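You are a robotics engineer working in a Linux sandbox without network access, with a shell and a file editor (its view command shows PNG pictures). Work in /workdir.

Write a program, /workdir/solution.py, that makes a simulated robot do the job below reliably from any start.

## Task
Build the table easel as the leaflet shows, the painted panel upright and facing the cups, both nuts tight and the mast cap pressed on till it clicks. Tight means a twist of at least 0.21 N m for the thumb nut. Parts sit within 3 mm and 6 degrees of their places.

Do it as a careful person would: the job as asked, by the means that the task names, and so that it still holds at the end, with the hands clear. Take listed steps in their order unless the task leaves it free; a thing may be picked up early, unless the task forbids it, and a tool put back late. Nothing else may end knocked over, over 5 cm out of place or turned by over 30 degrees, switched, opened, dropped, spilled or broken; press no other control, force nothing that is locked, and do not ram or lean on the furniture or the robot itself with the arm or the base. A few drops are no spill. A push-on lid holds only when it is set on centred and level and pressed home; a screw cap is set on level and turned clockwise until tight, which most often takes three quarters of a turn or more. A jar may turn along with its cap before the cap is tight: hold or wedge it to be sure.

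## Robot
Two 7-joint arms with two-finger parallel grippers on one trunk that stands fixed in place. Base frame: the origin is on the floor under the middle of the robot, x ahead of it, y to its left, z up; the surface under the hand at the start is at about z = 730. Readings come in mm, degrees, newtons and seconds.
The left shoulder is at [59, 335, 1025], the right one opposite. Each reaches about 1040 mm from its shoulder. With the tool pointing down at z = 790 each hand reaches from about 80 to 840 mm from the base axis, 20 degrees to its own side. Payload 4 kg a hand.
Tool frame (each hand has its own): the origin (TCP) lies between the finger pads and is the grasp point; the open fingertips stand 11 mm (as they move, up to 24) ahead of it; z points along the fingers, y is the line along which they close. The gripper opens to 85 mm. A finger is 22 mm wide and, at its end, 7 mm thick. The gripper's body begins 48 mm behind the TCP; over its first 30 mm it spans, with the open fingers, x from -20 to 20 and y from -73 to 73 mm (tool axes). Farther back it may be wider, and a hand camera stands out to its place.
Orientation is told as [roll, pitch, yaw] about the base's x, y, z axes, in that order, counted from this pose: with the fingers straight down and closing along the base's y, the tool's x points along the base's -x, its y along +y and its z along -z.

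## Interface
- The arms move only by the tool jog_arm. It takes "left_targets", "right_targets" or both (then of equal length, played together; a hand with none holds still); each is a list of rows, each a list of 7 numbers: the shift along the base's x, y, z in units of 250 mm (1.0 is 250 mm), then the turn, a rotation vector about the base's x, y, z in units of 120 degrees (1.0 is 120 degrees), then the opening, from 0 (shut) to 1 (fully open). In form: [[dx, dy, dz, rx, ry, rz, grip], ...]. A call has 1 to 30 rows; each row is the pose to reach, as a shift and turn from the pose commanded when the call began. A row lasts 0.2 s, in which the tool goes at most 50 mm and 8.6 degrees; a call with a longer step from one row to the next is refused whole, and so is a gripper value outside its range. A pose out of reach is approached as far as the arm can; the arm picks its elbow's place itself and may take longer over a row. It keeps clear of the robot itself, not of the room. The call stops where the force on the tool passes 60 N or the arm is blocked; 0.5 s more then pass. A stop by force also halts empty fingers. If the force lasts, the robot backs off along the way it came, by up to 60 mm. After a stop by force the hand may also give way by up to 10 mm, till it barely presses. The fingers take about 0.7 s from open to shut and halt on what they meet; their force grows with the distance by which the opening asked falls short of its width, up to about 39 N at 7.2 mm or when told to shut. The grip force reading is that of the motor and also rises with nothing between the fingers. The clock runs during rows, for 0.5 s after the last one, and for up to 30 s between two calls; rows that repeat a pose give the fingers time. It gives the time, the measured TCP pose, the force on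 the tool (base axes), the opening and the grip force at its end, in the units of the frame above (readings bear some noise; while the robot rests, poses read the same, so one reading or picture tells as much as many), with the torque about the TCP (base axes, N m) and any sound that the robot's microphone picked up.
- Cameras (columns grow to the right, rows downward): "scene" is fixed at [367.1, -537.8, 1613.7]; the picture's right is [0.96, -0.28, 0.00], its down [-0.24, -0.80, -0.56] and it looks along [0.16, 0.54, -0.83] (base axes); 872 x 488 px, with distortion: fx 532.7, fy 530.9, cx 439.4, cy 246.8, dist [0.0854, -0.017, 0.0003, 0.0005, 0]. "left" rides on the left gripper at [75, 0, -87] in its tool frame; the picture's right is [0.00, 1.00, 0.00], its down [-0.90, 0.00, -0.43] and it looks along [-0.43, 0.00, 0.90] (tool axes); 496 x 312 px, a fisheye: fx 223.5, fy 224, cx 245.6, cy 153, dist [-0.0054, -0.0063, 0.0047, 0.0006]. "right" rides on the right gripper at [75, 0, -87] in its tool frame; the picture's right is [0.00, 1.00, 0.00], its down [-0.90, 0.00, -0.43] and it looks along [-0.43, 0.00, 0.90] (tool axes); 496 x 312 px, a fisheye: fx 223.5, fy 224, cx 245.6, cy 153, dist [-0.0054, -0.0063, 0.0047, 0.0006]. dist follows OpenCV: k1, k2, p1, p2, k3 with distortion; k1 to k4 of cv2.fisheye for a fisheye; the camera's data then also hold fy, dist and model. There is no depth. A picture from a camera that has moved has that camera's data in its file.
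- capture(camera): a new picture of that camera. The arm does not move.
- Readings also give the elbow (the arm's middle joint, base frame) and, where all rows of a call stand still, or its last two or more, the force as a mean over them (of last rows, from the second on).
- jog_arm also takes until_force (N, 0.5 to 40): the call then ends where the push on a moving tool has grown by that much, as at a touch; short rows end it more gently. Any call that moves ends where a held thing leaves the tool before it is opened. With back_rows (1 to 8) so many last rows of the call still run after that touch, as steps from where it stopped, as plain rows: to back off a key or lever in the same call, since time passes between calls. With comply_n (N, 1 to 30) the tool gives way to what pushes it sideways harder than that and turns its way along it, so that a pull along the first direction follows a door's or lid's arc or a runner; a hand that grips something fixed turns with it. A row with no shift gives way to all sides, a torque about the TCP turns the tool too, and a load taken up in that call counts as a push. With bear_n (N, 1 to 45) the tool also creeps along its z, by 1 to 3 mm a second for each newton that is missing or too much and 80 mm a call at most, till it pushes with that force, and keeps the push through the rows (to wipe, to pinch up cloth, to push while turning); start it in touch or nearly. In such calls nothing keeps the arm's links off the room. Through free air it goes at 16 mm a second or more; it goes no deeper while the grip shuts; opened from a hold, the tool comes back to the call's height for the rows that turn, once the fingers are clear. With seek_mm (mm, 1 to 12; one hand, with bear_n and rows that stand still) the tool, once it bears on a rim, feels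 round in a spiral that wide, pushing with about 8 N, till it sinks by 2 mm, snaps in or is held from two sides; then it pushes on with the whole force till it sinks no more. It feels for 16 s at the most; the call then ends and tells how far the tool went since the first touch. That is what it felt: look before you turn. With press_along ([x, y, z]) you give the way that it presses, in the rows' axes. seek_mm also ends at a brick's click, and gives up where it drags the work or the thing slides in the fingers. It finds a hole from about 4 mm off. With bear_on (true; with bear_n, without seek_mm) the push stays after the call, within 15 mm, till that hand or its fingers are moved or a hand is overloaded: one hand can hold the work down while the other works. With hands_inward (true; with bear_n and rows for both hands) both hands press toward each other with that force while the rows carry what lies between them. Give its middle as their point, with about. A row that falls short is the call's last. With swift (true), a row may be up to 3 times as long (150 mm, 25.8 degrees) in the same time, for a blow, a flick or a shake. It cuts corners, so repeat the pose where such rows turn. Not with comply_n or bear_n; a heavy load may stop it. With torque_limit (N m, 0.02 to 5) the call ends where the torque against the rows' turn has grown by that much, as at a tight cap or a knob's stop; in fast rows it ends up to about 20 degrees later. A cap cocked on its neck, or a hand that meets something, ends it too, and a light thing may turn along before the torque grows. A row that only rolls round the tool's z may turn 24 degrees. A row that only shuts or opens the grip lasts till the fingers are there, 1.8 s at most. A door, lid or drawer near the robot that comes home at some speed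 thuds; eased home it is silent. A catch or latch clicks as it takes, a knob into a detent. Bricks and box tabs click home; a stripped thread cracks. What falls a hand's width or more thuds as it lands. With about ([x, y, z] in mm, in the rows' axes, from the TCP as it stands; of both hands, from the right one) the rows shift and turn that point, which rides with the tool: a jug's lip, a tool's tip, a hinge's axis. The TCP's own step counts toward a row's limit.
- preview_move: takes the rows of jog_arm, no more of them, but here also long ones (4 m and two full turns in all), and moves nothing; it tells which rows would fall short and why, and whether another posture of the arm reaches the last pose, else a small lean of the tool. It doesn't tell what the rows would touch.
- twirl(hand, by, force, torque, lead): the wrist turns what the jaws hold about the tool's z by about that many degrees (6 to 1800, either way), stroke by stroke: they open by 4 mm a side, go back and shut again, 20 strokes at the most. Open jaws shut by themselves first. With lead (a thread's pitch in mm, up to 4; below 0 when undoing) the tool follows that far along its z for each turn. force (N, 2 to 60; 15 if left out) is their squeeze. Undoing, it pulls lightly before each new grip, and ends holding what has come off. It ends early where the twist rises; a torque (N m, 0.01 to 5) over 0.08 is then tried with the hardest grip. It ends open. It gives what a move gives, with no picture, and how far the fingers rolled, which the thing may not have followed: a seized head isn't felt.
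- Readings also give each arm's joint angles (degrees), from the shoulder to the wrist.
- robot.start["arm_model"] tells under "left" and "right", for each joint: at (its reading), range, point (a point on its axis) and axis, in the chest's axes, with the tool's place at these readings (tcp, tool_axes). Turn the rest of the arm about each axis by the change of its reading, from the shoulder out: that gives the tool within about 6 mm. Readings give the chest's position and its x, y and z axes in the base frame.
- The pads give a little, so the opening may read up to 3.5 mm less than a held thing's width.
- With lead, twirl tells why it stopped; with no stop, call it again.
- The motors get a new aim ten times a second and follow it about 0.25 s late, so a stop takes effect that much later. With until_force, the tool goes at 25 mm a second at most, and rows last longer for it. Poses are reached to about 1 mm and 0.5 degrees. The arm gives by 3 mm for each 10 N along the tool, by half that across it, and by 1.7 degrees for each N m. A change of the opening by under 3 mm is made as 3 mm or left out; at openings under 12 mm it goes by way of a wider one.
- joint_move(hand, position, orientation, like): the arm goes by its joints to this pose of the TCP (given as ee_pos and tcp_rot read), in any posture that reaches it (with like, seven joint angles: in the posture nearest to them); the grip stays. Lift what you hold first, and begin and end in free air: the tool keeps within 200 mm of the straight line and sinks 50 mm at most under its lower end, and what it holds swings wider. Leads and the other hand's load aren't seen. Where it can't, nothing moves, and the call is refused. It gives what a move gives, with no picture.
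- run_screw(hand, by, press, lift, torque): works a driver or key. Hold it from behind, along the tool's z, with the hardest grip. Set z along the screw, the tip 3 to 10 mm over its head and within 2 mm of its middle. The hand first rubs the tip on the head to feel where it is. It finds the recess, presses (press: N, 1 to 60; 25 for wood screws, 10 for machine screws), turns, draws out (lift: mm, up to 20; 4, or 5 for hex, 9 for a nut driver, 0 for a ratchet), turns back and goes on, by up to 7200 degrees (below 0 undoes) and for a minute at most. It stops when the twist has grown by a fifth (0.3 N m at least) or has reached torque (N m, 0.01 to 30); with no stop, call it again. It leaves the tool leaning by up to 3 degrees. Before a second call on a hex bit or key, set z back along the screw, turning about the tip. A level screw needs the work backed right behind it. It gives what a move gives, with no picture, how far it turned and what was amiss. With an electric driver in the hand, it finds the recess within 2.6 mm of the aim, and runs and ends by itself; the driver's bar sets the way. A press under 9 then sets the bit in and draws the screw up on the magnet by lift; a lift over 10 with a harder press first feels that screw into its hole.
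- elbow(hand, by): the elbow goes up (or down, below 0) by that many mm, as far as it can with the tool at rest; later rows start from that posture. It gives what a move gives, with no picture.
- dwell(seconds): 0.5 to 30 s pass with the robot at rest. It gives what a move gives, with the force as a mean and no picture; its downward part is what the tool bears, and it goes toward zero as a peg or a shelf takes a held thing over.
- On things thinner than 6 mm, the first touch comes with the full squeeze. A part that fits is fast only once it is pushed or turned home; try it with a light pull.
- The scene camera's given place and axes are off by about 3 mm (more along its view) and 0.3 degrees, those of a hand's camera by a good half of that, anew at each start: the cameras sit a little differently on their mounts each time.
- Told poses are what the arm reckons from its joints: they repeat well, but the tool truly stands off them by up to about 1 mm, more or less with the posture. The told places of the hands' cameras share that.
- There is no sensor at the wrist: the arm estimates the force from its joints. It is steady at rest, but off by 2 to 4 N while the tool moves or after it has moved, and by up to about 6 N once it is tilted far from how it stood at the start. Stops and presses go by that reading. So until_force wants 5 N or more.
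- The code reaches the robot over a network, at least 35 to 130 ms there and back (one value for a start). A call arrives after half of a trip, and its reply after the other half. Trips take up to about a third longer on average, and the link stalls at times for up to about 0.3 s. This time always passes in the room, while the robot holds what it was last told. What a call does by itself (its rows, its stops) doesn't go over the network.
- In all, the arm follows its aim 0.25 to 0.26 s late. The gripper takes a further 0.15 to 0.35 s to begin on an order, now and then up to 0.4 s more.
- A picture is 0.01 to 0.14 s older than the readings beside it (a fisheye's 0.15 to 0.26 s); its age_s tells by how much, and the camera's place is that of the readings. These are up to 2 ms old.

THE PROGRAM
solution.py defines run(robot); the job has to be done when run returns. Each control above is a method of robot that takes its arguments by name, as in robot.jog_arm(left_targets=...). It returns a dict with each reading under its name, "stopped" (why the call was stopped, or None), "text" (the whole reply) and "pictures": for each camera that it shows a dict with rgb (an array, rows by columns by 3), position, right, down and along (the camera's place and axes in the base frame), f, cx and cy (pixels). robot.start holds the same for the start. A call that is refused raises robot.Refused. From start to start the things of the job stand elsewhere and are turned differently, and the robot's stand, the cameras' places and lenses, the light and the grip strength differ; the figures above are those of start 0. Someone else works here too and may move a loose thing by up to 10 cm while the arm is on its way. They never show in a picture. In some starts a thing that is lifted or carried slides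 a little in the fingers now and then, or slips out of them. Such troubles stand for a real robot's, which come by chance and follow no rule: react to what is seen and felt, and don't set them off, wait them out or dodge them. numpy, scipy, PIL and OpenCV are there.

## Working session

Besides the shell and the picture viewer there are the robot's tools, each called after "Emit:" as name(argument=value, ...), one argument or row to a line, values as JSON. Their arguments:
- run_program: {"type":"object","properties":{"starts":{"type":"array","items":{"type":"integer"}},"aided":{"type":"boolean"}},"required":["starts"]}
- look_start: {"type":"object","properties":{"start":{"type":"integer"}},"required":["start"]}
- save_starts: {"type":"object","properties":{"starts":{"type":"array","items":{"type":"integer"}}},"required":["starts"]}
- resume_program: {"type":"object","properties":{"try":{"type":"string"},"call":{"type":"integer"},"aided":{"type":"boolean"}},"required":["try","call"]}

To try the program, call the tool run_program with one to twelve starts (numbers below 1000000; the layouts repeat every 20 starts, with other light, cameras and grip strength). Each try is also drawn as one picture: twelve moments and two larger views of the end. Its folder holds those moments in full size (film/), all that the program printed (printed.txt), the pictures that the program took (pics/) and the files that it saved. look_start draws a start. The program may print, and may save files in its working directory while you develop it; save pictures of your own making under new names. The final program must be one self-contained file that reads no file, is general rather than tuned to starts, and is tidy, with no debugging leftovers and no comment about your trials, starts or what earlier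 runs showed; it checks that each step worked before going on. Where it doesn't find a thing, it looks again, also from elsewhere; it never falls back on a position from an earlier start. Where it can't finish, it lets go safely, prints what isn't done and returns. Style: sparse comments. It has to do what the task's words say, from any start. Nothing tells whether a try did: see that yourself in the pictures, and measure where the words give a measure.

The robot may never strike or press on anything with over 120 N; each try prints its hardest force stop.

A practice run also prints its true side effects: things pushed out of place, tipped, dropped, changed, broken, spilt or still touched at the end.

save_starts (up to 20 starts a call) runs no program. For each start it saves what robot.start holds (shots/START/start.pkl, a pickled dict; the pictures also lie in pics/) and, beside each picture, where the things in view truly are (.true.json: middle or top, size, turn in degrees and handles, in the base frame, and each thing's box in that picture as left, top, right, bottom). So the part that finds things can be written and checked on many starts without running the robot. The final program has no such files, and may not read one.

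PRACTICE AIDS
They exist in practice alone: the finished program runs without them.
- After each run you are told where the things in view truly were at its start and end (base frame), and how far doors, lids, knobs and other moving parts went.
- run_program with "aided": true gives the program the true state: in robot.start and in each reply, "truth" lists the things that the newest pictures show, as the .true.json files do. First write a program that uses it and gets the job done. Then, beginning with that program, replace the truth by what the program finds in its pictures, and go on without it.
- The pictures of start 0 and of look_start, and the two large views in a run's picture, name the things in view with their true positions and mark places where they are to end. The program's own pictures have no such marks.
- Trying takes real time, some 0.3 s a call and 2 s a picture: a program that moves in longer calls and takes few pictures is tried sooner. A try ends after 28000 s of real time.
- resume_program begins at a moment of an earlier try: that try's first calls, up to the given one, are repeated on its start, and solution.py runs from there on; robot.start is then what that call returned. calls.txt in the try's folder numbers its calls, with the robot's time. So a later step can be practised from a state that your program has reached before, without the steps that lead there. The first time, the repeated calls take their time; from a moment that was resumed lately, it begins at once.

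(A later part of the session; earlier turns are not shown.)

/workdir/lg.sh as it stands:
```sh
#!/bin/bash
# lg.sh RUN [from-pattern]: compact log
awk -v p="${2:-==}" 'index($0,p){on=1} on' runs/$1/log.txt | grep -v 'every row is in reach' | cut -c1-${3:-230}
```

```bash
cd /workdir; ./lg.sh 017_start7 "('mast" 200 | grep -v '^   travel' | head -150
```

```text
== ('mast', 0) t=676.2 cpu=31 mem=174
plan ('mast', 0) left w22 [ 0.  0. 32.] c8.7 (z[-0.5  0.  -0.9] x[ 0.9  0.  -0.5] s644) (z[ 0.9 -0.  -0.5] x[ 0.5 -0.   0.9] s403) (36, 36)
682 take #[50] mast m0.78 e[0.4 0.3 0.1] t90/90 [ 0.7  0.7 -0.2 -0.  -0.2 -0.2]
   grip 22.1 22 [-0.22 -0.27  0.27  0.11  0.06 -0.1 ]
692 sight #[51] mast m0.65 e[ 0.1 -0.4  0. ] t18/17 rail m0.60 e[-0.2  0.5 -0. ] t0/0 hold [-0.3 -0.  -0.1 -0.   0.5  0. ] site [-1.2  0.2 -0.1 -0.  -0.   0.4]
694 sight #[52] mast m0.64 e[ 0.1 -0.4 -0.2] t17/17 rail m0.61 e[ 0.   0.6 -0. ] t0/0 hold [ 0.1 -0.1  0.   0.1 -0.1  0. ] site [ 0.1  0.1  0.  -0.  -0.   0.3]
   landed True 2.7 2.8 [1.3 0.  3.6] [0.05 0.12 0.35]
   drawn 0.3 [3.7 0.7 4.6] [-0.01 -0.06 -0.04]
706 angled #[53] mast m0.65 e[ 0.3 -0.1 -0.3] t0/1 False [8.26 8.26] [1.7 0.4 1.9] [-0.01  0.24  0.2 ]
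TRIAL mast [0. 0. 0.] True (False, 16.3)
710 sight #[54] mast m0.67 e[0.  0.2 0.1] t17/17 rail m0.58 e[-0.3  0.3  0. ] t0/0 hold [ 0.  -0.3  0.1  0.1  0.3  0.1] site [ 1.4  0.6  0.1  0.1 -0.  -0.3]
   landed False 5.5 6.0 [4.5 3.9 4.9] [0.01 0.39 0.09]
   drawn 0.1 [ 3.2 -2.1  4.1] [-0.05  0.07  0.19]
721 angled #[55] mast m0.48 e[1.  0.  0.7] t1/1 False [9.25 9.25] [ 3.  -0.8  1.9] [-0.18  0.11  0.21]
TRIAL mast [-0.7  0.9  0. ] True (False, 16.4)
725 sight #[56] mast m0.57 e[0.6 0.5 0.4] t18/18 rail m0.60 e[0.1 0.9 0. ] t0/1 hold [-0.2 -0.1  0.   0.1  0.6  0.3] site [ 0.3  0.5  0.   0.  -0.   0.1]
   landed True 2.5 2.5 [ 2.4 -0.3  3.9] [-0.01  0.13  0.46]
   drawn 0.2 [ 4.1 -1.2  4.8] [ 0.03 -0.04  0.22]
737 angled #[57] mast m0.63 e[-0.2  0.   0.1] t0/1 False [7.91 7.91] [ 2.1 -0.3  3.6] [0.03 0.19 0.23]
TRIAL mast [-0.4 -0.2  0. ] True (False, 17.3)
   shown base 111 475
741 sight #[58] mast m0.58 e[-0.8  0.4  0.1] t18/18 rail m0.60 e[-0.3  0.6  0.1] t0/0 hold [-0.2  0.1 -0.1 -0.1  0.1 -0.2] site [ 2.5  0.1  0.1  0.  -0.  -0.1]
   landed True 1.9 2.3 [ 1.3 -0.1  3.3] [0.03 0.08 0.36]
   drawn 0.8 [ 3.9 -1.8  1.3] [0.15 0.04 0.42]
753 angled #[59] mast m0.57 e[-0.2  0.1 -0.1] t1/1 False [7.34 7.34] [0.8 0.8 1.8] [-0.11  0.17  0.26]
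TRIAL mast [ 0.7 -0.2  0. ] True (False, 16.9)
757 sight #[60] mast m0.67 e[-0.2  0.8 -0.1] t18/18 rail m0.66 e[1.  0.5 0.1] t0/0 hold [ 0.5  0.1  0.5  0.   0.5 -0. ] site [ 0.6 -0.3 -0.  -0.  -0.   0. ]
   miss [ 0.64 -0.25  0.1  -0.4  -0.5   0.04]
   miss [ 0.63  0.15 -0.1  -0.4  -0.5   0.04]
   landed True 1.5 1.8 [2.8 0.4 4.9] [0.19 0.43 0.3 ]
   drawn 0.1 [ 2.6 -1.2  2.8] [0.26 0.23 0.4 ]
768 angled #[61] mast m0.64 e[-0.4 -0.   0.1] t1/0 False [7.04 7.04] [ 2.6 -0.1  1.5] [-0.03  0.35  0.27]
   try 0 False left 0.4 off [0.4 0.2 0. ] [1.7 1.2 5.6] [0.02 0.45 0.24]
772 done #[62] mast m0.74 e[ 0.3 -0.1  0. ] t0/0 [-0.   0.4 -0.   0.1 -0.1 -0.2]
== ('peg', 0) t=772.4 cpu=36 mem=178
   unwound left [  3.  20.  41.  76. -13.  89. 157.] [-43.  20. -28.  75.   9.  88. 136.] 4.0s (0.4123105625617495, 0.24487766449325135)
plan ('peg', 0) left w15.6 [ 0.  0. -9.] c13.2 (z[-0.  -0.3 -1. ] x[-1.  0.  0.] s661) (z[ 0.  -0.5 -0.9] x[-1. -0. -0.] s667) (29.6, 29.6)
786 take #[63] peg m0.70 e[-0.3 -0.4  0.2] t89/90 [-0.5 -1.4  0.  -0.  -0.  -2.1]
   grip 16.0 15.6 [ 0.78  0.53 -0.15  0.14  0.01  0.03]
796 sight #[64] peg m0.63 e[-0.5 -0.4  0.4] t90/89 rail m0.77 e[0.2 1.2 0. ] t0/0 hold [-0.5 -0.2 -0.2  0.  -0.  -0. ] site [-0.8  0.1 -0.   0.1 -0.  -0.2]
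798 sight #[65] peg m0.61 e[-0.2  0.2  0.5] t90/89 rail m0.73 e[0.  1.  0.1] t0/0 hold [-0.   0.1  0.  -0.   0.4 -0. ] site [-0.1 -0.2  0.   0.1 -0.   0. ]
802 probe #[66] peg m0.59 e[ 0.3 -0.1  0.4] t91/88 rail m0.15 e[ 2.6 -1.5  0. ] t2/1 True depth 1.7 [-2.47 -2.43 -0.01] [ 1.9 -1.5  0.3]
   moved peg 95 129 253 1 [ 2.  -0.6 -1.2  0.   2.1 -1.4]
   shown base 468 1327
   moved base 197 395 1288 2 [-1.8 -0.1  0.   0.  -0.  -0.1]
803 sight #[67] peg m0.71 e[ 1.8 -0.8 -1.5] t89/88 rail m0.70 e[0.4 0.9 0.1] t0/0 hold [-1.5  0.2  2.  -0.   2.4  0.2] site [-1.6 -0.1 -0.   0.   0.  -0.1]
806 probe #[68] peg m0.69 e[ 1.1 -0.4 -1.1] t91/87 rail m0.64 e[-0.3  2.9 -0.1] t1/1 True depth 0.1 [-1.68  1.98 -0.13] [ 0.4 -0.7  1.1]
808 sight #[69] peg m0.70 e[ 1.2 -0.4 -1.3] t91/87 rail m0.71 e[0.5 1.1 0. ] t0/0 hold [-0.3 -0.1 -0.2  0.  -0.1 -0. ] site [ 0.1  0.1 -0.  -0.   0.  -0.1]
   miss [-0.27 -0.03  0.2   0.13 -0.52  0.32]
811 probe #[70] peg m0.61 e[ 1.5 -1.1 -1.2] t90/90 rail m0.70 e[0. 1. 0.] t0/1 False depth 7.1 [-0.45 -0.15  0.  ] [ 1.8 -0.9  0.4]
   try 2 False left -1.3 off [14.  -1.1  0.8] [ 1.9 -0.2  2.2] [ 0.16 -0.01 -0.12]
   shoved 17.0 False (13.522176639321339, 0.4486136480860329) [2.  3.6 1.4]
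823 done #[71] peg m0.58 e[ 0.4 -0.7 -0.8] t90/90 [ 0.7 -1.8  0.1 -0.   0.   0.1]
== ('clamp', 0) t=823.0 cpu=38 mem=178
846 inspect #[72, 73] clamp m0.61 e[-0.9 -0.9 -0.3] t13/13
plan ('clamp', 0) left w40 [-12.   0.   6.] c7.6 (z[-0.1 -0.2 -1. ] x[-0.6  0.8 -0.1] s657) (z[ 0.3  0.  -1. ] x[-1.   0.  -0.3] s610) (54, 54)
855 take #[74] clamp m0.89 e[-0.6 -0.4 -0.3] t14/13 [ 0.3  0.5 -0.   0.3  1.1 -0.5]
   grip 40.0 40 [ 0.33  0.33  0.32  0.02 -0.25 -0.12]
873 sight #[75] clamp m0.84 e[ 0.8 -0.3 -0.2] t13/14 mast m0.67 e[-0.2 -0.4 -0. ] t0/0 hold [-0.3 -0.4 -0.2  0.1 -0.2  0.2] site [-0.1 -0.8 -0.  -0.   0.   0. ]
875 sight #[76] clamp m0.81 e[ 0.6 -0.4  0.4] t13/14 mast m0.46 e[-0.1  0.1 -0. ] t0/0 hold [0.1 0.4 0.1 0.  0.  0.1] site [ 0.1  0.5 -0.  -0.   0.   0.1]
   landed True 1.7 1.8 [ 1.8 -0.1  2.4] [0.21 0.26 0.13]
   drawn 1.5 [0.3 0.8 2.9] [0.05 0.16 0.03]
887 angled #[77] clamp m0.78 e[ 0.3 -0.   0.1] t1/2 False [6.27 6.27] [0.  1.7 1.8] [-0.1   0.02 -0.01]
TRIAL clamp [ 0. -0.  0.] True (False, 15.5)
891 sight #[78] clamp m0.76 e[0.2 0.  0.3] t13/14 mast m0.58 e[-0.5 -0.1 -0. ] t0/0 hold [ 0.3 -0.1  0.2 -0.  -0.   0.2] site [-0.  -0.3 -0.  -0.  -0.  -0. ]
   landed True 1.7 1.8 [1.4 0.9 1.5] [0.03 0.18 0.02]
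   drawn 1.4 [0.9 2.4 1.2] [-0.29  0.24 -0.07]
901 angled #[79] clamp m0.74 e[ 0.7 -0.4 -0.1] t2/2 False [6.36 6.36] [-0.1  1.4  2.1] [-0.14  0.02  0.2 ]
TRIAL clamp [0.5 0.1 0. ] True (False, 15.5)
905 sight #[80] clamp m0.80 e[ 0.6 -0.7 -0.2] t13/13 mast m0.57 e[-0.4 -0.3 -0. ] t0/0 hold [-0.1 -0.  -0.1  0.  -0.1  0.3] site [-0.2 -0.3 -0.   0.  -0.  -0. ]
   landed True 1.3 1.5 [ 0.3 -0.3  2.4] [0.13 0.09 0.17]
   drawn 1.8 [0.3 0.4 1.5] [-0.04  0.1   0.12]
916 angled #[81] clamp m0.76 e[ 0.4 -0.2 -0.7] t0/0 False [6.19 6.19] [0.1 0.  0.3] [ 0.06 -0.03  0.14]
TRIAL clamp [-0.3  0.6  0. ] True (False, 15.3)
920 sight #[82] clamp m0.81 e[ 0.2  0.1 -0.2] t12/13 mast m0.59 e[-0.5 -0.3 -0.1] t0/0 hold [ 0.2 -0.1  0.2 -0.   1.   0.1] site [-0.4  0.1 -0.  -0.  -0.   0. ]
   landed False 1.8 6.0 [0.7 0.4 6.2] [ 0.15 -0.03  0.17]
   drawn 1.5 [0.6 1.2 0.6] [-0.22  0.1   0.08]
930 angled #[83] clamp m0.75 e[ 0.9 -0.5  0.1] t1/1 False [6.18 6.18] [1.1 0.7 1.5] [0.   0.11 0.2 ]
   try 0 False left -1.3 off [ 0.4 -0.1  0. ] [1.5 0.6 2.6] [0.03 0.33 0.19]
   moved clamp -21 10 295 0 [-2.1 -0.5 -0.2  0.   0.4 -0. ]
936 done #[84] clamp m0.14 e[-2.3 -0.5 25.2] t0/5 [-2.2 -0.4 -0.2  0.   0.4  0. ]
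946 again #[85] clamp m0.26 e[-3.  -0.6 25.2] t0/5
== ('cap', 0) t=946.4 cpu=42 mem=179
953 inspect #[86, 87] cap m0.70
plan ('cap', 0) left w21 [0. 0. 7.] c13.5 (z[-0.1  0.5 -0.9] x[-0.2  0.8  0.5] s499) (z[ 0.2 -0.8 -0.5] x[-0.1  0.5 -0.9] s546) (35, 35)
957 take #[88] cap m0.70 [-0.2  0.1  0.  -0.  -0.   0.4]
   grip 22.1 21 [ 0.2  -0.53 -0.14  0.06 -0.04 -0.13]
   shown base 231 1070
misfit
971 stage #[90] cap m0.50
cap (0.69, 0.89, 521, 598, 740, 90, True)
983 recover #[92, 93] cap m0.69
989 inspect #[94, 95] cap m0.65
plan ('cap', 0) left w21 [0. 0. 7.] c18.2 (z[-0.   0.6 -0.8] x[ 0.3 -0.7 -0.6] s481) (z[ 0.  -0.8 -0.6] x[-0.  -0.6  0.8] s626) (35, 35)
998 take #[96] cap m0.69 [ 1.4 -0.4 -0.1  0.   0.  -0.4]
   grip 22.1 21 [0.53 0.31 0.43 0.03 0.08 0.03]
1007 sight #[97] cap m0.35 mast m0.00 e[ 1.1  0.4 -0. ] t0/1 hold [ 0.  -0.1 -0.1  0.  -0.1 -0. ] site [ 0.6  0.2  0.  -0.  -0.   0.3]
1009 sight #[98] cap m0.36 mast m0.29 e[ 0.6 -0.4 -0. ] t0/1 hold [-0.1  0.1 -0.1 -0.   0.   0. ] site [-0.5 -0.8  0.  -0.  -0.   0. ]
   heard snap
   try 0 False left 0.7 off [-0.2 -0.  -0. ] [0.4 3.8 6.5] [ 0.12  0.08 -0.18]
1016 done #[99] cap m0.61 [ 0.3  0.1 -0.   0.   0.  -0. ]
== ('cup', -1) t=1015.6 cpu=46 mem=179
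   unwound left [  8.  21.  48.  77. -15.  89. 159.] [-43.  20. -28.  75.   9.  88. 136.] 4.2s (0.8544003745317678, 0.24487766449325135)
1026 inspect #[100] cup m0.82 e[ 0.3 -1.  -0.1] t0/0
plan ('cup', -1) right w38 [ 0.  0. 18.] c7.1 (z[ 0.3  0.1 -1. ] x[-0.9 -0.2 -0.3] s551) (z[ 0.2  0.1 -1. ] x[-0.8 -0.5 -0.3] s580) (52, 52)
1031 take #[101] cup m0.77 e[0.7 0.9 0. ] t0/0 [ 0.5  1.8  0.1  0.1 -0.1  0. ]
   grip 37.8 38 [ 0.17 -0.06  0.33 -0.07  0.08 -0.05]
   moved cup 71 119 265 2 [ 1.8  1.   0.   0.2 -0.9  0. ]
   shown base 182 710
1041 sight #[102] cup m0.66 e[ 1.2  2.2 -0.3] t1/0 base m0.77 hold [-2.2 -0.1  0.6  0.2 -0.9 -0.1] site [ 0.6  1.7  0.3  0.  -0.  -0.3]
1042 sight #[103] cup m0.72 e[ 1.7  1.5 -0.5] t0/1 base m0.72 hold [-0.1 -0.2 -0.   0.1  0.  -0. ] site [ 0.2  0.2 -0.2  0.  -0.  -0. ]
   try 0 False left 1.4 off [1.2 0.6 0. ] [2.1 3.  4.7] [-0.19 -0.04 -0.09]
1050 done #[104] cup m0.67 e[-1.5 -0.6  2.7] t0/0 [-1.6 -1.4 -0.3  0.1 -0.   0. ]
== ('cup', 1) t=1049.6 cpu=48 mem=179
1052 inspect #[105] cup m0.75 e[1.8 0.3 2.1] t2/0
plan ('cup', 1) right w38 [ 0.  0. 18.] c7.3 (z[ 0.2  0.  -1. ] x[-1.  -0.3 -0.2] s330) (z[ 0.1  0.1 -1. ] x[-0.9 -0.5 -0.1] s670) (52, 52)
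1054 take #[106] cup m0.72 e[0.7 1.1 1.9] t1/0 [-1.   0.7 -0.1  2.   0.4  0. ]
   grip 37.1 38 [ 0.16 -0.14  0.29 -0.07 -0.07  0.01]
1066 sight #[107] cup m0.45 e[0.2 0.9 1. ] t0/1 base m0.77 hold [ 0.1  0.   0.2  0.1 -0.  -0. ] site [-0.2  0.1 -0.  -0.  -0.  -0.1]
1067 sight #[108] cup m0.44 e[-0.9 -0.1  1.2] t0/1 base m0.78 hold [ 0.  -0.  -0.  -0.   0.1  0. ] site [-0.1  0.2  0.  -0.  -0.  -0. ]
   try 0 False left -1.0 off [0.1 0.1 0. ] [-0.1  3.9  1. ] [-0.49  0.01 -0.09]
1074 done #[109] cup m0.69 e[-0.9 -0.2  2.8] t0/0 [-0.8 -0.4 -0.1  0.1  0.   0.2]
1088 review #[110, 111] base m0.57 upright m0.49 e[-0.1 -0.5  0.1] t0/0 upright m0.42 e[1.3 0.5 0. ] t0/0 rail m0.47 e[1.1 0.2 0.1] t0/0 washer m0.00 e[-1.3  1.4 -0.1] t0/0 washer m0.00 e[ 0.7 -0.6 -0
```

```bash
cd /workdir; ./lg.sh 017_start4 "('mast" 190 | grep -v '^   travel\|landed\|drawn' | head -70; echo ======; ./lg.sh 017_start5 "('mast" 190 | grep -v '^   travel\|landed\|drawn'| head -90
```

```text
== ('mast', 0) t=781.5 cpu=26 mem=174
plan ('mast', 0) left w22 [ 0.  0. 32.] c8.7 (z[-0.4  0.  -0.9] x[-0.9 -0.   0.4] s442) (z[ 0.9 -0.  -0.4] x[-0.4 -0.  -0.9] s413) (36, 36)
788 take #[45] mast m0.76 e[ 0.1 -0.2  0.6] t90/90 [ 0.1  0.1 -0.  -0.   0.1  0.1]
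   grip 21.8 22 [ 0.26  0.02  0.38  0.23  0.02 -0.21]
802 sight #[46] mast m0.68 e[-0.6  0.3  0.5] t17/17 rail m0.77 e[ 0.4 -0.5  0.1] t0/0 hold [ 0.1  0.1  0.  -0.   0.1  0.2] site [ 0.2 -0.1  0.   0.2 -0.   1. ]
803 sight #[47] mast m0.68 e[-1.3  0.3  0.5] t17/17 rail m0.73 e[ 0.4 -0.5  0.2] t0/0 hold [ 0.1 -0.1  0.1 -0.  -0.   0.1] site [-0.1  0.   0.1  0.  -0.1  0.1]
814 angled #[48] mast m0.67 e[-0.9  0.1  0.1] t0/1 False [7.19 7.19] [0.5 7.  0.9] [-0.24  0.17 -1.08]
TRIAL mast [0. 0. 0.] True (False, 16.6)
819 sight #[49] mast m0.71 e[-0.4  0.2  0.5] t17/18 rail m0.79 e[ 0.4 -0.8  0.2] t0/0 hold [ 0.3 -0.2  0.2  0.1 -0.   0. ] site [-0.1 -0.3 -0.   0.  -0.   0.3]
831 angled #[50] mast m0.70 e[-1.4  0.6 -0.2] t0/1 False [7.36 7.36] [2.2 6.3 0.4] [-0.36  0.16 -1.01]
TRIAL mast [-0.7  0.9  0. ] True (False, 16.2)
835 sight #[51] mast m0.69 e[-0.8 -0.2  0.7] t18/18 rail m0.78 e[0.4 0.2 0.3] t0/0 hold [-0.3  0.2 -0.1 -0.  -0.2  0.1] site [ 0.6  0.5  0.2 -0.1 -0.  -0.1]
846 angled #[52] mast m0.70 e[-0.7  0.4  0.6] t0/1 False [7.76 7.76] [ 2.   5.6 -0.8] [-0.13 -0.01 -0.81]
TRIAL mast [-0.4 -0.2  0. ] True (False, 16.5)
850 sight #[53] mast m0.71 e[-0.4 -0.4 -0.1] t17/17 rail m0.79 e[0.3 0.5 0.3] t0/0 hold [ 0.  -0.2 -0.1  0.   0.1  0. ] site [-0.   0.4  0.  -0.1  0.  -0.2]
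862 angled #[54] mast m0.70 e[-0.8  0.7  0.1] t0/1 False [7.14 7.14] [1.8 5.2 1. ] [-0.39  0.3  -1.02]
TRIAL mast [ 0.7 -0.2  0. ] True (False, 16.3)
866 sight #[55] mast m0.70 e[-0.7  0.   0.5] t17/18 rail m0.78 e[0.2 0.7 0.2] t0/0 hold [ 0.   0.1  0.1 -0.  -0.2  0.1] site [-0.2  0.2 -0.1 -0.   0.  -0.1]
878 angled #[56] mast m0.69 e[-0.5 -0.1  0.2] t0/1 False [7.06 7.06] [2.  3.2 0.3] [-0.28  0.09 -0.76]
   try 0 False left -0.1 off [-0.4 -0.4 -0. ] [1.3 6.3 2.8] [-0.22  0.1  -0.98]
882 done #[57] mast m0.80 e[0.6 0.5 0.1] t0/0 [ 0.6 -0.3 -0.1 -0.  -0.   0. ]
== ('peg', 0) t=882.4 cpu=29 mem=181
   unwound left [ -2.  18.  33.  77. -10.  88. 154.] [-44.  20. -29.  75.   9.  88. 136.] 3.5s (0.37416573867737285, 0.2236067750412148)
plan ('peg', 0) right w15.6 [ 0.  0. -9.] c12.7 (z[-0. -0. -1.] x[-1. -0.  0.] s350) (z[ 0. -0. -1.] x[-1. -0. -0.] s612) (29.6, 29.6)
893 take #[58] peg m0.72 e[ 1.1  0.4 -0.2] t90/90 [ 0.5 -0.5  0.   0.   0.  -2.5]
   grip 15.2 15.6 [ 0.25  0.2  -0.54  0.31  0.13 -0.28]
904 sight #[59] peg m0.59 e[0.5 0.3 0. ] t90/90 rail m0.83 e[0.5 0.6 0.3] t0/0 hold [ 0.3 -0.   0.1 -0.   0.1 -0.1] site [-0.1  0.1 -0.1  0.  -0.   0.1]
905 sight #[60] peg m0.48 e[ 0.8 -0.2 -0. ] t90/90 rail m0.84 e[0.5 0.5 0.2] t0/0 hold [ 0.2  0.2  0.1  0.  -0.   0.1] site [-0.  -0.1 -0.   0.   0.  -0. ]
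909 probe #[61] peg m0.00 e[1.  0.1 0.4] t90/90 rail m0.50 e[6.  0.4 0.3] t0/2 False depth 4.5 [-0.47 -0.15  0.01] [2.4 0.2 0.8]
   try 0 False left 1.8 off [14.  -0.6  1.5] [3.8 2.4 2.4] [-0.12 -0.17  0.09]
   heard thud
   shoved 18.5 False (16.485229974693926, 0.34873328668093456) [-0.1  0.6  1.2]
920 done #[62] peg m0.00 e[-55.5   1.1 176.3] t90/83 [ 0.8 -0.4  0.  -0.   0.   0.1]
   moved peg -9 12 112 0 [-0.7  2.5 -0.1  0.  -0.1  0.1]
933 again #[63] peg m0.00 e[-56.4   3.3 176.2] t90/83
945 again #[64] peg m0.00 e[-55.5   3.7 176.1] t90/83
peg (0.64, 0.47, 570, -46, 750, 89, True) (0.28, 0.42, 388, -211, 761, 13, False)
953 recover #[65, 66] peg m0.42 e[-1.2 -0.6  1.9] t89/83
970 inspect #[67, 68] peg m0.50 e[-0.4 -0.9  1.1] t92/83
plan ('peg', 0) right w15.6 [ 0.  0. -9.] c12.8 (z[-0.1 -0.  -1. ] x[ 1.   0.1 -0.1] s634) (z[-0.1 -0.  -1. ] x[ 1.   0.  -0.1] s646) (29.6, 29.6)
975 take #[69] peg m0.54 e[-0.5 -0.2  1.1] t91/83 [-0.1  0.8 -0.  -0.2  1.4  0.7]
   grip 15.6 15.6 [ 0.29  0.65 -0.12 -0.06 -0.06 -0.04]
983 sight #[70] peg m0.57 e[-0.7  0.1  2.8] t90/80 rail m0.29 e[-1.6  0.1  0.4] t0/0 hold [-0.3 -0.  -0.2  0.  -0.1  0. ] site [-1.5 -0.   0.2 -0.  -0.   0.1]
984 sight #[71] peg m0.57 e[-0.8 -0.4  2.5] t90/80 rail m0.37 e[-2.1 -0.1  0.4] t0/0 hold [-0.1 -0.  -0.1 -0.  -0.1 -0. ] site [-0.6  0.  -0.   0.1 -0.   0.2]
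988 probe #[72] peg m0.51 e[-1.2  0.5  2.1] t90/80 rail m0.00 e[-1.2 -0.1  0.6] t1/2 False depth -0.5 [-6.08 -0.04  0.22] [3.1 0.8 0.1]
989 sight #[73] peg m0.50 e[-1.7 -0.1  1.6] t90/80 rail m0.48 e[-1.6  0.1  0.3] t0/0 hold [-0.1 -0.  -0.1  0.   0.1  0.1] site [ 0.5 -0.1 -0.1 -0.1  0.  -0.4]
993 probe #[74] peg m0.56 e[-0.6  0.2  2.4] t90/80 rail m0.00 e[-0.4  0.4  0.5] t1/2 False depth -0.3 [-5.8   0.25  0.18] [ 3.  -0.3  0.2]
994 sight #[75] peg m0.51 e[-1.5 -0.3  2.2] t90/80 rail m0.48 e[-1.2  0.2  0.3] t0/0 hold [-0.2 -0.1 -0.1  0.  -0.   0.1] site [ 0.3 -0.  -0.  -0.   0.  -0.1]
998 probe #[76] peg m0.55 e[-0.9 -0.1  2.2] t90/80 rail m0.00 e[-0.8 -0.2  0.4] t1/2 False depth -0.4 [-6.59 -0.33  0.15] [ 1.9  0.9 -0.2]
1000 sight #[77] peg m0.53 e[-1.2 -0.3  1.6] t90/80 rail m0.52 e[-1.1 -0.   0.2] t0/0 hold [ 0.1 -0.   0.1  0.  -0.   0.1] site [ 0.2 -0.2 -0.  -0.1  0.  -0.1]
1003 probe #[78] peg m0.56 e[-1.3  0.6  2.2] t90/80 rail m0.00 e[-0.3  0.   0.4] t1/2 False depth -0.5 [-6.28  0.03  0.14] [ 1.6 -1.  -0.1]
1005 sight #[79] peg m0.51 e[-0.7 -0.2  1.8] t90/80 rail m0.53 e[-0.9  0.   0.2] t0/0 hold [ 0.1 -0.1  0.1  0.  -0.   0. ] site [ 0.1  0.1 -0.   0.1  0.   0. ]
1009 probe #[80] peg m0.53 e[-1.2 -0.4  2.1] t90/80 rail m0.00 e[-0.9 -0.4  0.4] t0/2 True depth -0.2 [-5.96 -0.43  0.15] [ 3.   0.7 -1.4]
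1010 sight #[81] peg m0.47 e[-1.1  0.   2.4] t90/80 rail m0.52 e[-1.3 -0.1  0.3] t0/0 hold [-0.1 -0.  -0.1  0.   0.   0. ] site [-0.4 -0.1  0.1 -0.  -0.   0. ]
1014 probe #[82] peg m0.52 e[-1.3 -0.3  2.4] t91/80 rail m0.00 e[-0.2 -0.   0.4] t1/2 False depth -0.4 [-5.87  0.07  0.11] [2.3 1.3 0. ]
1016 sight #[83] peg m0.49 e[-0.9  0.6  2.7] t90/80 rail m0.51 e[-1.3  0.1  0.3] t0/0 hold [-0.2 -0.1 -0.1  0.  -0.  -0. ] site [-0.   0.2 -0.   0.   0.  -0. ]
1019 probe #[84] peg m0.52 e[-0.8  0.5  2.8] t91/80 rail m0.00 e[-0.8 -0.2  0.5] t1/2 False depth -0.6 [-6.51 -0.29  0.21] [ 3.7  0.5 -1.9]
1021 sight #[85] peg m0.51 e[-0.9  0.4  2.7] t90/80 rail m0.56 e[-1.  -0.1  0.2] t0/0 hold [-0.   0.1 -0.  -0.  -0.1 -0.1] site [ 0.4 -0.1 -0.1  0.   0.   0.1]
1025 probe #[86] peg m0.52 e[-1.2  0.5  2.3] t91/80 rail m0.00 e[-0.3  0.3  0.3] t1/2 False depth -0.6 [-6.33  0.37  0.11] [1.8 0.9 0.7]
1026 sight #[87] peg m0.54 e[-1.3  0.4  2.3] t90/80 rail m0.54 e[-1.1  0.1  0.2] t0/0 hold [ 0.1 -0.1  0.1 -0.   0.  -0.1] site [-0.1  0.1  0.  -0.   0.   0. ]
1030 probe #[88] peg m0.57 e[-1.   0.6  2.3] t91/80 rail m0.00 e[-0.1  0.5  0. ] t1/2 False depth 0.4 [-6.05  0.48 -0.19] [1.5 0.6 1.3]
1032 sight #[89] peg m0.49 e[-0.4  0.3  2.5] t90/80 rail m0.57 e[-1.  -0.   0.2] t0/0 hold [ 0.2  0.2  0.2 -0.  -0.  -0.1] site [ 0.1 -0.2 -0.  -0.   0.  -0.1]
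1035 probe #[90] peg m0.55 e[-1.7 -0.2  2.5] t91/80 rail m0.00 e[-0.6  0.1  0.4] t1/2 True depth -0.4 [-5.66  0.17  0.19] [ 3.9  0.7 -2.2]
1037 sight #[91] peg m0.53 e[-1.5  0.6  2.8] t90/80 rail m0.55 e[-1.3 -0.2  0.3] t0/0 hold [ 0.1  0.1  0.1 -0.   0.1 -0. ] site [-0.4 -0.2  0.1  0.  -0.  -0.1]
1040 probe #[92] peg m0.53 e[-0.9 -0.   2.7] t91/80 rail m0.00 e[-0.9 -0.3  0.6] t1/2 False depth -0.5 [-6.61 -0.06  0.3 ] [4.2 0.  0.9]
1042 sight #[93] peg m0.55 e[-1.5  0.1  2.5] t90/80 rail m0.53 e[-1.2  0.1  0.2] t0/0 hold [0.1 0.1 0.1 0.  0.1 0.1] site [ 0.1  0.3 -0.   0.   0.   0. ]
1046 probe #[94] peg m0.54 e[-0.9 -0.4  2.4] t91/80 rail m0.00 e[-0.5  0.   0.4] t1/2 False depth -0.1 [-6.25 -0.07  0.2 ] [4.1 0.4 0.4]
1047 sight #[95] peg m0.52 e[-1.5  0.3  2.9] t90/80 rail m0.50 e[-1.2  0.   0.2] t0/0 hold [ 0.   0.1  0.1 -0.  -0.   0. ] site [-0.  -0.1 -0.  -0.   0.  -0. ]
1051 probe #[96] peg m0.58 e[-0.7  0.2  2.3] t91/80 rail m0.00 e[-0.6  0.3  0.4] t1/2 False depth -0.3 [-6.32  0.29  0.14] [3.2 1.8 0.2]
1052 sight #[97] peg m0.51 e[-0.8 -0.2  2.2] t91/80 rail m0.52 e[-1.5 -0.   0.2] t0/0 hold [-0.1  0.  -0.   0.   0.2  0. ] site [-0.2 -0.   0.   0.  -0.   0. ]
======
== ('mast', 0) t=1086.6 cpu=42 mem=174
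   unwound left [  9.  21.  51.  77. -16.  89. 160.] [-43.  20. -28.  75.   9.  88. 136.] 4.3s (0.46904157598231627, 0.3162277298902611)
plan ('mast', 0) left w22 [ 0.  0. 32.] c8.6 (z[-0.5  0.  -0.9] x[-0.9 -0.   0.5] s536) (z[ 0.9 -0.  -0.5] x[-0.5 -0.  -0.9] s369) (36, 36)
1100 take #[50] mast m0.72 e[-0.4  0.2  0.1] t90/90 [ 0.4 -0.2 -0.   0.   0.  -0. ]
   grip 22.0 22 [ 0.22 -0.    0.39  0.    0.02 -0.  ]
1113 sight #[51] mast m0.58 e[0.  0.5 0.9] t17/17 rail m0.77 e[ 1.2 -0.1 -0. ] t0/0 hold [ 0.   0.   0.1  0.  -0.1 -0. ] site [ 0.2  0.5 -0.1  0.   0.   0.3]
1114 sight #[52] mast m0.59 e[0.7 0.1 0.3] t17/17 rail m0.69 e[ 1.5 -0.2 -0. ] t0/0 hold [-0.1 -0.3  0.   0.  -0.1 -0.1] site [ 0.3 -0.1  0.   0.  -0.  -0. ]
1125 angled #[53] mast m0.61 e[0.1 0.5 0.2] t0/0 False [6.81 6.81] [-2.4  4.1  1.1] [-0.54  0.15 -0.53]
TRIAL mast [0. 0. 0.] True (False, 16.4)
1129 sight #[54] mast m0.59 e[0.8 0.3 0.7] t17/17 rail m0.63 e[ 1.6 -0.1  0.1] t0/0 hold [-0.3  0.6  0.1 -0.1 -0.4  0.2] site [ 0.8 -0.1  0.2  0.1 -0.   0.3]
   moved mast 95 166 353 4 [ 0.5 -0.  -0.5 -0.1  3.6 -0. ]
1141 angled #[55] mast m0.67 e[ 1.4  0.9 -0.3] t4/0 False [10.08 10.08] [-1.1  4.1  1.4] [-0.72  0.14 -0.8 ]
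TRIAL mast [-0.7  0.9  0. ] True (True, 14.3)
1144 sight #[56] mast m0.67 e[1.2 0.9 0.2] t17/19 rail m0.65 e[ 1.6 -0.7  0.1] t0/0 hold [-0.2 -0.1  0.   0.  -0.1  0. ] site [ 1.3 -0.5  0.2 -0.  -0.1  0.1]
1156 angled #[57] mast m0.61 e[ 1.2 -0.2  0.1] t0/3 False [8. 8.] [-2.6  3.4 -0.3] [-0.32 -0.15 -0.32]
TRIAL mast [-0.4 -0.2  0. ] True (True, 10.8)
   shown base 157 970
misfit
1174 stage #[59] mast m0.58 e[-0.3  0.  -2.1] t91/93
1182 inspect #[60] mast m0.76 e[-0.4 -0.2 -0.1] t90/90
   shown base 604 2918
base 0.77 [531.11  55.72 754.86]
1195 review #[61, 62] base m0.72 upright m0.67 e[-0.3  0.1 -0.1] t0/0 upright m0.65 e[ 0.   0.6 -0. ] t0/0 rail m0.66 e[ 0.4  0.2 -0.2] t0/0 washer m0.00 e[ 1.  -0.3 -0. ] t0/0 washer m0.00 
plan ('mast', 0) left w22 [ 0.  0. 32.] c8.7 (z[-0.4 -0.  -0.9] x[-0.9 -0.   0.4] s498) (z[ 0.9  0.  -0.4] x[-0.4 -0.  -0.9] s357) (36, 36)
1198 take #[63] mast m0.75 e[ 0.5 -0.3 -0.2] t90/90 [ 0.9 -0.1 -0.   0.   0.  -0. ]
   grip 22.0 22 [-0.14 -0.2   0.26 -0.11 -0.31 -0.32]
1210 sight #[64] mast m0.58 e[0.1 0.6 1. ] t17/17 rail m0.71 e[ 0.3 -0.2 -0. ] t0/0 hold [ 0.4  0.2  0.1 -0.   0.2  0.2] site [ 0.9 -0.3  0.2 -0.1 -0.   0.3]
1212 sight #[65] mast m0.59 e[ 0.8  0.4 -0.1] t18/18 rail m0.68 e[ 0.5 -0.1  0.1] t0/0 hold [ 0.2 -0.2  0.2  0.  -0.1 -0.1] site [ 0.3  0.1  0.1 -0.   0.  -0.1]
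1222 angled #[66] mast m0.66 e[ 0.   0.9 -0.2] t1/1 False [7.25 7.25] [-1.5  4.8  1.6] [-0.35  0.25 -0.7 ]
   try 0 False left -0.0 off [0.7 0.4 0. ] [-2.2  4.2  4. ] [-0.28  0.09 -0.52]
1227 done #[67] mast m0.75 e[0.7 0.2 0.3] t0/0 [ 1.   0.3  0.3 -0.   0.  -0.1]
== ('peg', 0) t=1226.8 cpu=47 mem=186
plan ('peg', 0) right w15.6 [ 0.  0. -9.] c12.7 (z[-0.  0. -1.] x[-1. -0.  0.] s413) (z[-0.   0.3 -1. ] x[-1. -0. -0.] s662) (29.6, 29.6)
1234 take #[68] peg m0.68 e[ 0.8  0.7 -0.5] t90/90 [ 0.5 -0.7  0.   0.   0.  -2.1]
   grip 15.2 15.6 [ 0.26  0.5  -0.14 -0.08 -0.03  0.19]
1245 sight #[69] peg m0.55 e[ 0.6  1.5 -0.4] t90/90 rail m0.82 e[-0.1  0.3  0. ] t0/0 hold [-0.1 -0.1 -0.  -0.   0.  -0. ] site [-0.9  0.  -0.1  0.  -0.  -0.2]
1246 sight #[70] peg m0.56 e[ 0.7  0.9 -0.4] t90/90 rail m0.82 e[-0.   0.4  0. ] t0/0 hold [ 0.1 -0.   0.  -0.  -0.   0.1] site [ 0.1  0.1 -0.   0.  -0.  -0. ]
1250 probe #[71] peg m0.46 e[0.6 0.4 0.5] t90/90 rail m0.42 e[ 1.4 -2.   0. ] t2/1 True depth 1.3 [-2.56 -2.41 -0.01] [ 2.  -0.5  1.7]
   moved peg 35 83 167 0 [ 1.2  0.4  0.  -0.2  7.6  1.6]
1251 sight #[72] peg m0.58 e[1.3 0.7 0.2] t83/90 rail m0.69 e[0.3 0.3 0.1] t0/0 hold [-1.   0.4  1.2 -0.   7.6  0.4] site [-0.6 -0.1 -0.   0.1  0.   0. ]
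   miss [-0.24 -0.67  1.33  0.39 -0.01  0.05]
1254 probe #[73] peg m0.49 e[1.  1.6 0. ] t90/82 rail m0.11 e[4.9 0.9 0. ] t2/1 True depth 3.4 [ 1.57  0.53 -0.04] [ 0.6 -0.9 -0.5]
1255 sight #[74] peg m0.53 e[ 2.   0.8 -0.2] t90/82 rail m0.65 e[0.2 0.2 0.1] t0/0 hold [ 0.  -0.1 -0.   0.  -0.  -0. ] site [-0.1 -0.2  0.   0.   0.   0. ]
1259 probe #[75] peg m0.45 e[ 1.7  1.  -0.1] t91/82 rail m0.39 e[5.8 0.8 0.4] t1/3 False depth 3.6 [-1.34  0.6   0.35] [3.9 0.8 0.5]
1260 sight #[76] peg m0.52 e[ 1.4  1.3 -0.6] t90/82 rail m0.67 e[-0.2 -0.2  0.1] t0/0 hold [-0.1 -0.1 -0.1 -0.  -0.  -0. ] site [-0.4 -0.3 -0.   0.1  0.   0.1]
1263 probe #[77] peg m0.49 e[1.7 1.1 0.3] t91/82 rail m0.39 e[ 5.6 -0.2  0.5] t0/3 False depth 3.4 [-1.15  0.    0.45] [3.  0.9 2.4]
1265 sight #[78] peg m0.52 e[1.4 1.7 0.3] t90/82 rail m0.66 e[ 0.  -0.2  0.1] t0/0 hold [-0.1 -0.1 -0.1  0.  -0.  -0. ] site [ 0.3 -0.   0.   0.   0.  -0. ]
1268 probe #[79] peg m0.53 e[ 0.7  0.8 -0.2] t90/82 rail m0.25 e[5.8 0.4 0.2] t1/2 True depth 3.6 [0.76 0.57 0.09] [ 2.8  0.6 -0.2]
1269 sight #[80] peg m0.49 e[ 1.3  1.  -0.5] t90/82 rail m0.65 e[-0.1 -0.2  0.1] t0/0 hold [ 0.3 -0.2  0.1  0.  -0.  -0.1] site [-0.2 -0.  -0.   0.   0.   0. ]
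1273 probe #[81] peg m0.45 e[ 1.4  1.3 -0.4] t91/82 rail m0.32 e[5.6 0.5 0.5] t1/3 False depth 3.7 [-1.28  0.71  0.37] [ 3.5 -0.6  1. ]
1274 sight #[82] peg m0.53 e[1.7 1.4 0.1] t90/82 rail m0.59 e[0.3 0.  0.1] t0/0 hold [-0.1 -0.1 -0.  -0.   0.  -0.1] site [ 0.4  0.2  0.  -0.1 -0.  -0. ]
1278 probe #[83] peg m0.57 e[ 1.8  1.5 -0.1] t91/82 rail m0.44 e[5.9 0.1 0.1] t1/2 True depth 3.6 [-0.41  0.09  0.02] [ 3.4 -1.1  0.3]
   shown base 342 1772
misfit
   miss [-1.   -0.71  0.26 -0.09 -0.6  -0.3 ]
1284 stage #[85] peg m0.59 e[ 1.   1.4 -0.3] t91/82
1291 inspect #[86] peg m0.77 e[ 0.6  1.4 -0.4] t90/90
1305 review #[87, 88] base m0.74 upright m0.72 e[-1.1 -0.2  0.1] t0/0 upright m0.55 e[-0.1  0.8 -0. ] t0/0 rail m0.62 e[-0.3  0.1  0.1] t0/0 washer m0.00 e[ 0.6 -1.5  0.3] t0/0 washer m0.00 
plan ('peg', 0) right w15.6 [ 0.  0. -9.] c12.7 (z[ 0.  0. -1.] x[-1.  0. -0.] s412) (z[ 0.   0.3 -1. ] x[-1. -0. -0.] s660) (29.6, 29.6)
1317 take #[89] peg m0.69 e[ 0.9  0.9 -0.4] t90/90 [ 0.3 -0.5 -0.   0.   0.   0.2]
   grip 15.5 15.6 [-0.25 -0.12 -0.26 -0.01 -0.23 -0.2 ]
   moved peg 62 101 255 1 [ 0.5  0.4 -0.9 -0.1  5.4  1.1]
   shown base 442 1205
1326 sight #[90] peg m0.56 e[ 1.9  0.7 -0.6] t85/90 rail m0.85 e[-0.5  0.2  0. ] t0/0 hold [-0.4  0.1  1.7  0.   5.5  0.3] site [ 0.8  0.2 -0.1 -0.   0.   0.2]
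   shown base 565 1466
1328 sight #[91] peg m0.57 e[ 1.7  1.  -0.4] t90/85 rail m0.36 e[-1.  -0.1 -0. ] t0/0 hold [-0.  -0.   0.   0.  -0.   0.1] site [-0.5 -0.2  0.   0.  -0.1  0. ]
1332 probe #[92] peg m0.46 e[ 1.3  1.4 -1. ] t91/85 rail m0.28 e[ 5. -1.  0.] t2/3 False depth 3.2 [-2.08 -0.89  0.04] [ 3.1  2.3 -0.3]
1333 sight #[93] peg m0.59 e[ 1.7  0.8 -1.2] t90/85 rail m0.72 e[-0.2 -0.2  0. ] t0/0 hold [-0.2 -0.1 -0.1  0.   0.  -0. ] site [-0.2 -0.1  0.   0.1 -0.   0. ]
1336 probe #[94] peg m0.53 e[ 1.1  1.1 -1. ] t90/85 rail m0.59 e[-0.  -0.1  0. ] t1/1 True depth -1.6 [-2.83  0.18  0.03] [ 3.7  1.  -0.2]
1337 sight #[95] peg m0.49 e[ 1.5  0.9 -0.4] t90/85 rail m0.67 e[-0.3  0.4  0. ] t0/0 hold [-0.   0.1 -0.  -0.   0.   0.1] site [-0.1  0.7  0.   0.1  0.   0. ]
1340 probe #[96] peg m0.56 e[ 1.5  1.3 -0.9] t90/85 rail m0.12 e[ 2.5  2.3 -0.1] t3/2 True depth 0.6 [-1.15  1.88 -0.09] [ 2.1 -0.4  0.2]
1341 sight #[97] peg m0.55 e[ 1.7  1.3 -1.1] t90/85 rail m0.68 e[-0.2  0.4  0. ] t0/0 hold [ 0.  0.  0. -0. -0. -0.] site [ 0.1 -0.  -0.  -0.   0.   0. ]
1345 probe #[98] peg m0.50 e[ 1.9  1.2 -0.7] t91/85 rail m0.33 e[4.8 0.5 0.1] t1/2 True depth 2.4 [-1.    0.1   0.11] [1.8 0.7 0.3]
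1346 sight #[99] peg m0.57 e[ 1.4  1.4 -0.5] t90/85 rail m0.70 e[ 0.5 -0.2  0. ] t0/0 hold [ 0. -0.  0. -0. -0. -0.] site [-0.3 -0.6 -0.   0.1  0.   0. ]
   miss [-0.59 -0.38  1.42  0.3  -0.24 -0.28]
1350 probe #[100] peg m0.51 e[ 1.3  1.4 -0.9] t90/85 rail m0.30 e[ 4.8 -0.2  0.1] t3/3 False depth 2.9 [-1.72 -0.01  0.11] [ 3.7 -0.1 -0.3]
1351 sight #[101] peg m0.57 e[ 1.5  1.7 -1. ] t90/85 rail m0.71 e[0.5 0.2 0. ] t1/0 hold [ 0.2 -0.2  0.1  0.  -0.  -0.1] site [ 0.1  0.4  0.   0.1 -0.  -0. ]
1354 probe #[102] peg m0.51 e[ 1.5  1.4 -1.2] t90/85 rail m0.21 e[ 1.9  1.7 -0.2] t2/2 True depth -0.1 [-1.59  1.54 -0.22] [ 1.1  2.2 -1.4]
1355 sight #[103] peg m0.56 e[ 1.8  1.6 -0.7] t90/85 rail m0.74 e[ 0.6 -0.   0. ] t1/0 hold [-0.2  0.1 -0.1 -0.  -0.1  0. ] site [ 0.  -0.2 -0.  -0.  -0.   0. ]
1359 probe #[104] peg m0.55 e[ 1.9  1.5 -1. ] t90/85 rail m0.20 e[ 5.7 -1.4  0.2] t2/3 False depth 3.3 [-1.87 -1.36  0.17] [4.  0.2 1.3]
1360 sight #[105] peg m0.62 e[ 2.4  1.4 -1.3] t90/85 rail m0.71 e[0.6 0.7 0. ] t0/0 hold [-0.4 -0.  -0.2 -0.   0.  -0.1] site [ 0.  -0.3  0.  -0.  -0.  -0. ]
1364 probe #[106] peg m0.48 e[ 1.1  1.2 -0.6] t91/85 rail m0.30 e[ 4.5 -0.7  0.2] t1/2 True depth 2.9 [-1.13 -0.47  0.19] [3.  0.5 1.1]
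1365 sight #[107] peg m0.59 e[ 1.6  0.9 -0.8] t90/85 rail m0.72 e[ 0.1 -0.1  0. ] t0/0 hold [-0.2 -0.1 -0.1  0.  -0.  -0. ] site [-0.4  0.2  0.  -0.  -0.   0. ]
1368 probe #[108] peg m0.53 e[ 1.3  1.  -1. ] t91/84 rail m0.34 e[4.2 0.1 0.2] t1/2 True depth 2.4 [-0.98  0.14  0.13] [3.1 2.4 1.1]
1370 sight #[109] peg m0.61 e[ 1.9  1.5 -1.2] t91/84 rail m0.68 e[0.2 0.9 0.1] t1/0 hold [-0.1 -0.2 -0.1  0.  -0.  -0.1] site [ 0.  -0.1  0.   0.  -0.  -0. ]
   miss [-1.37 -0.6   1.24  0.37 -0.42 -0.27]
1372 probe #[110] peg m0.49 e[ 1.5  1.4 -1.2] t91/85 rail m0.10 e[ 2.8  2.1 -0.2] t2/2 True depth 0.8 [-0.4   2.28 -0.24] [ 2.8 -0.5 -0.8]
1374 sight #[111] peg m0.61 e[ 1.4  0.8 -0.9] t90/85 rail m0.73 e[ 0.3 -0.3  0. ] t0/0 hold [ 0.1 -0.1  0.1 -0.  -0.1 -0.1] site [ 0.1 -0.2  0.  -0.  -0.  -0. ]
1377 probe #[112] peg m0.53 e[ 1.2  1.4 -0.6] t90/85 rail m0.31 e[ 3.7 -0.5  0. ] t1/2 True depth 1.9 [-0.63 -0.18 -0.03] [ 4.7 -1.9  1.8]
1378 sight #[113] peg m0.54 e[ 1.5  1.  -0.9] t90/85 rail m0.72 e[ 0.2 -0.3  0.1] t1/0 hold [-0.1 -0.  -0.1 -0.   0.  -0. ] site [-0.2  0.   0.   0.  -0.  -0. ]
```

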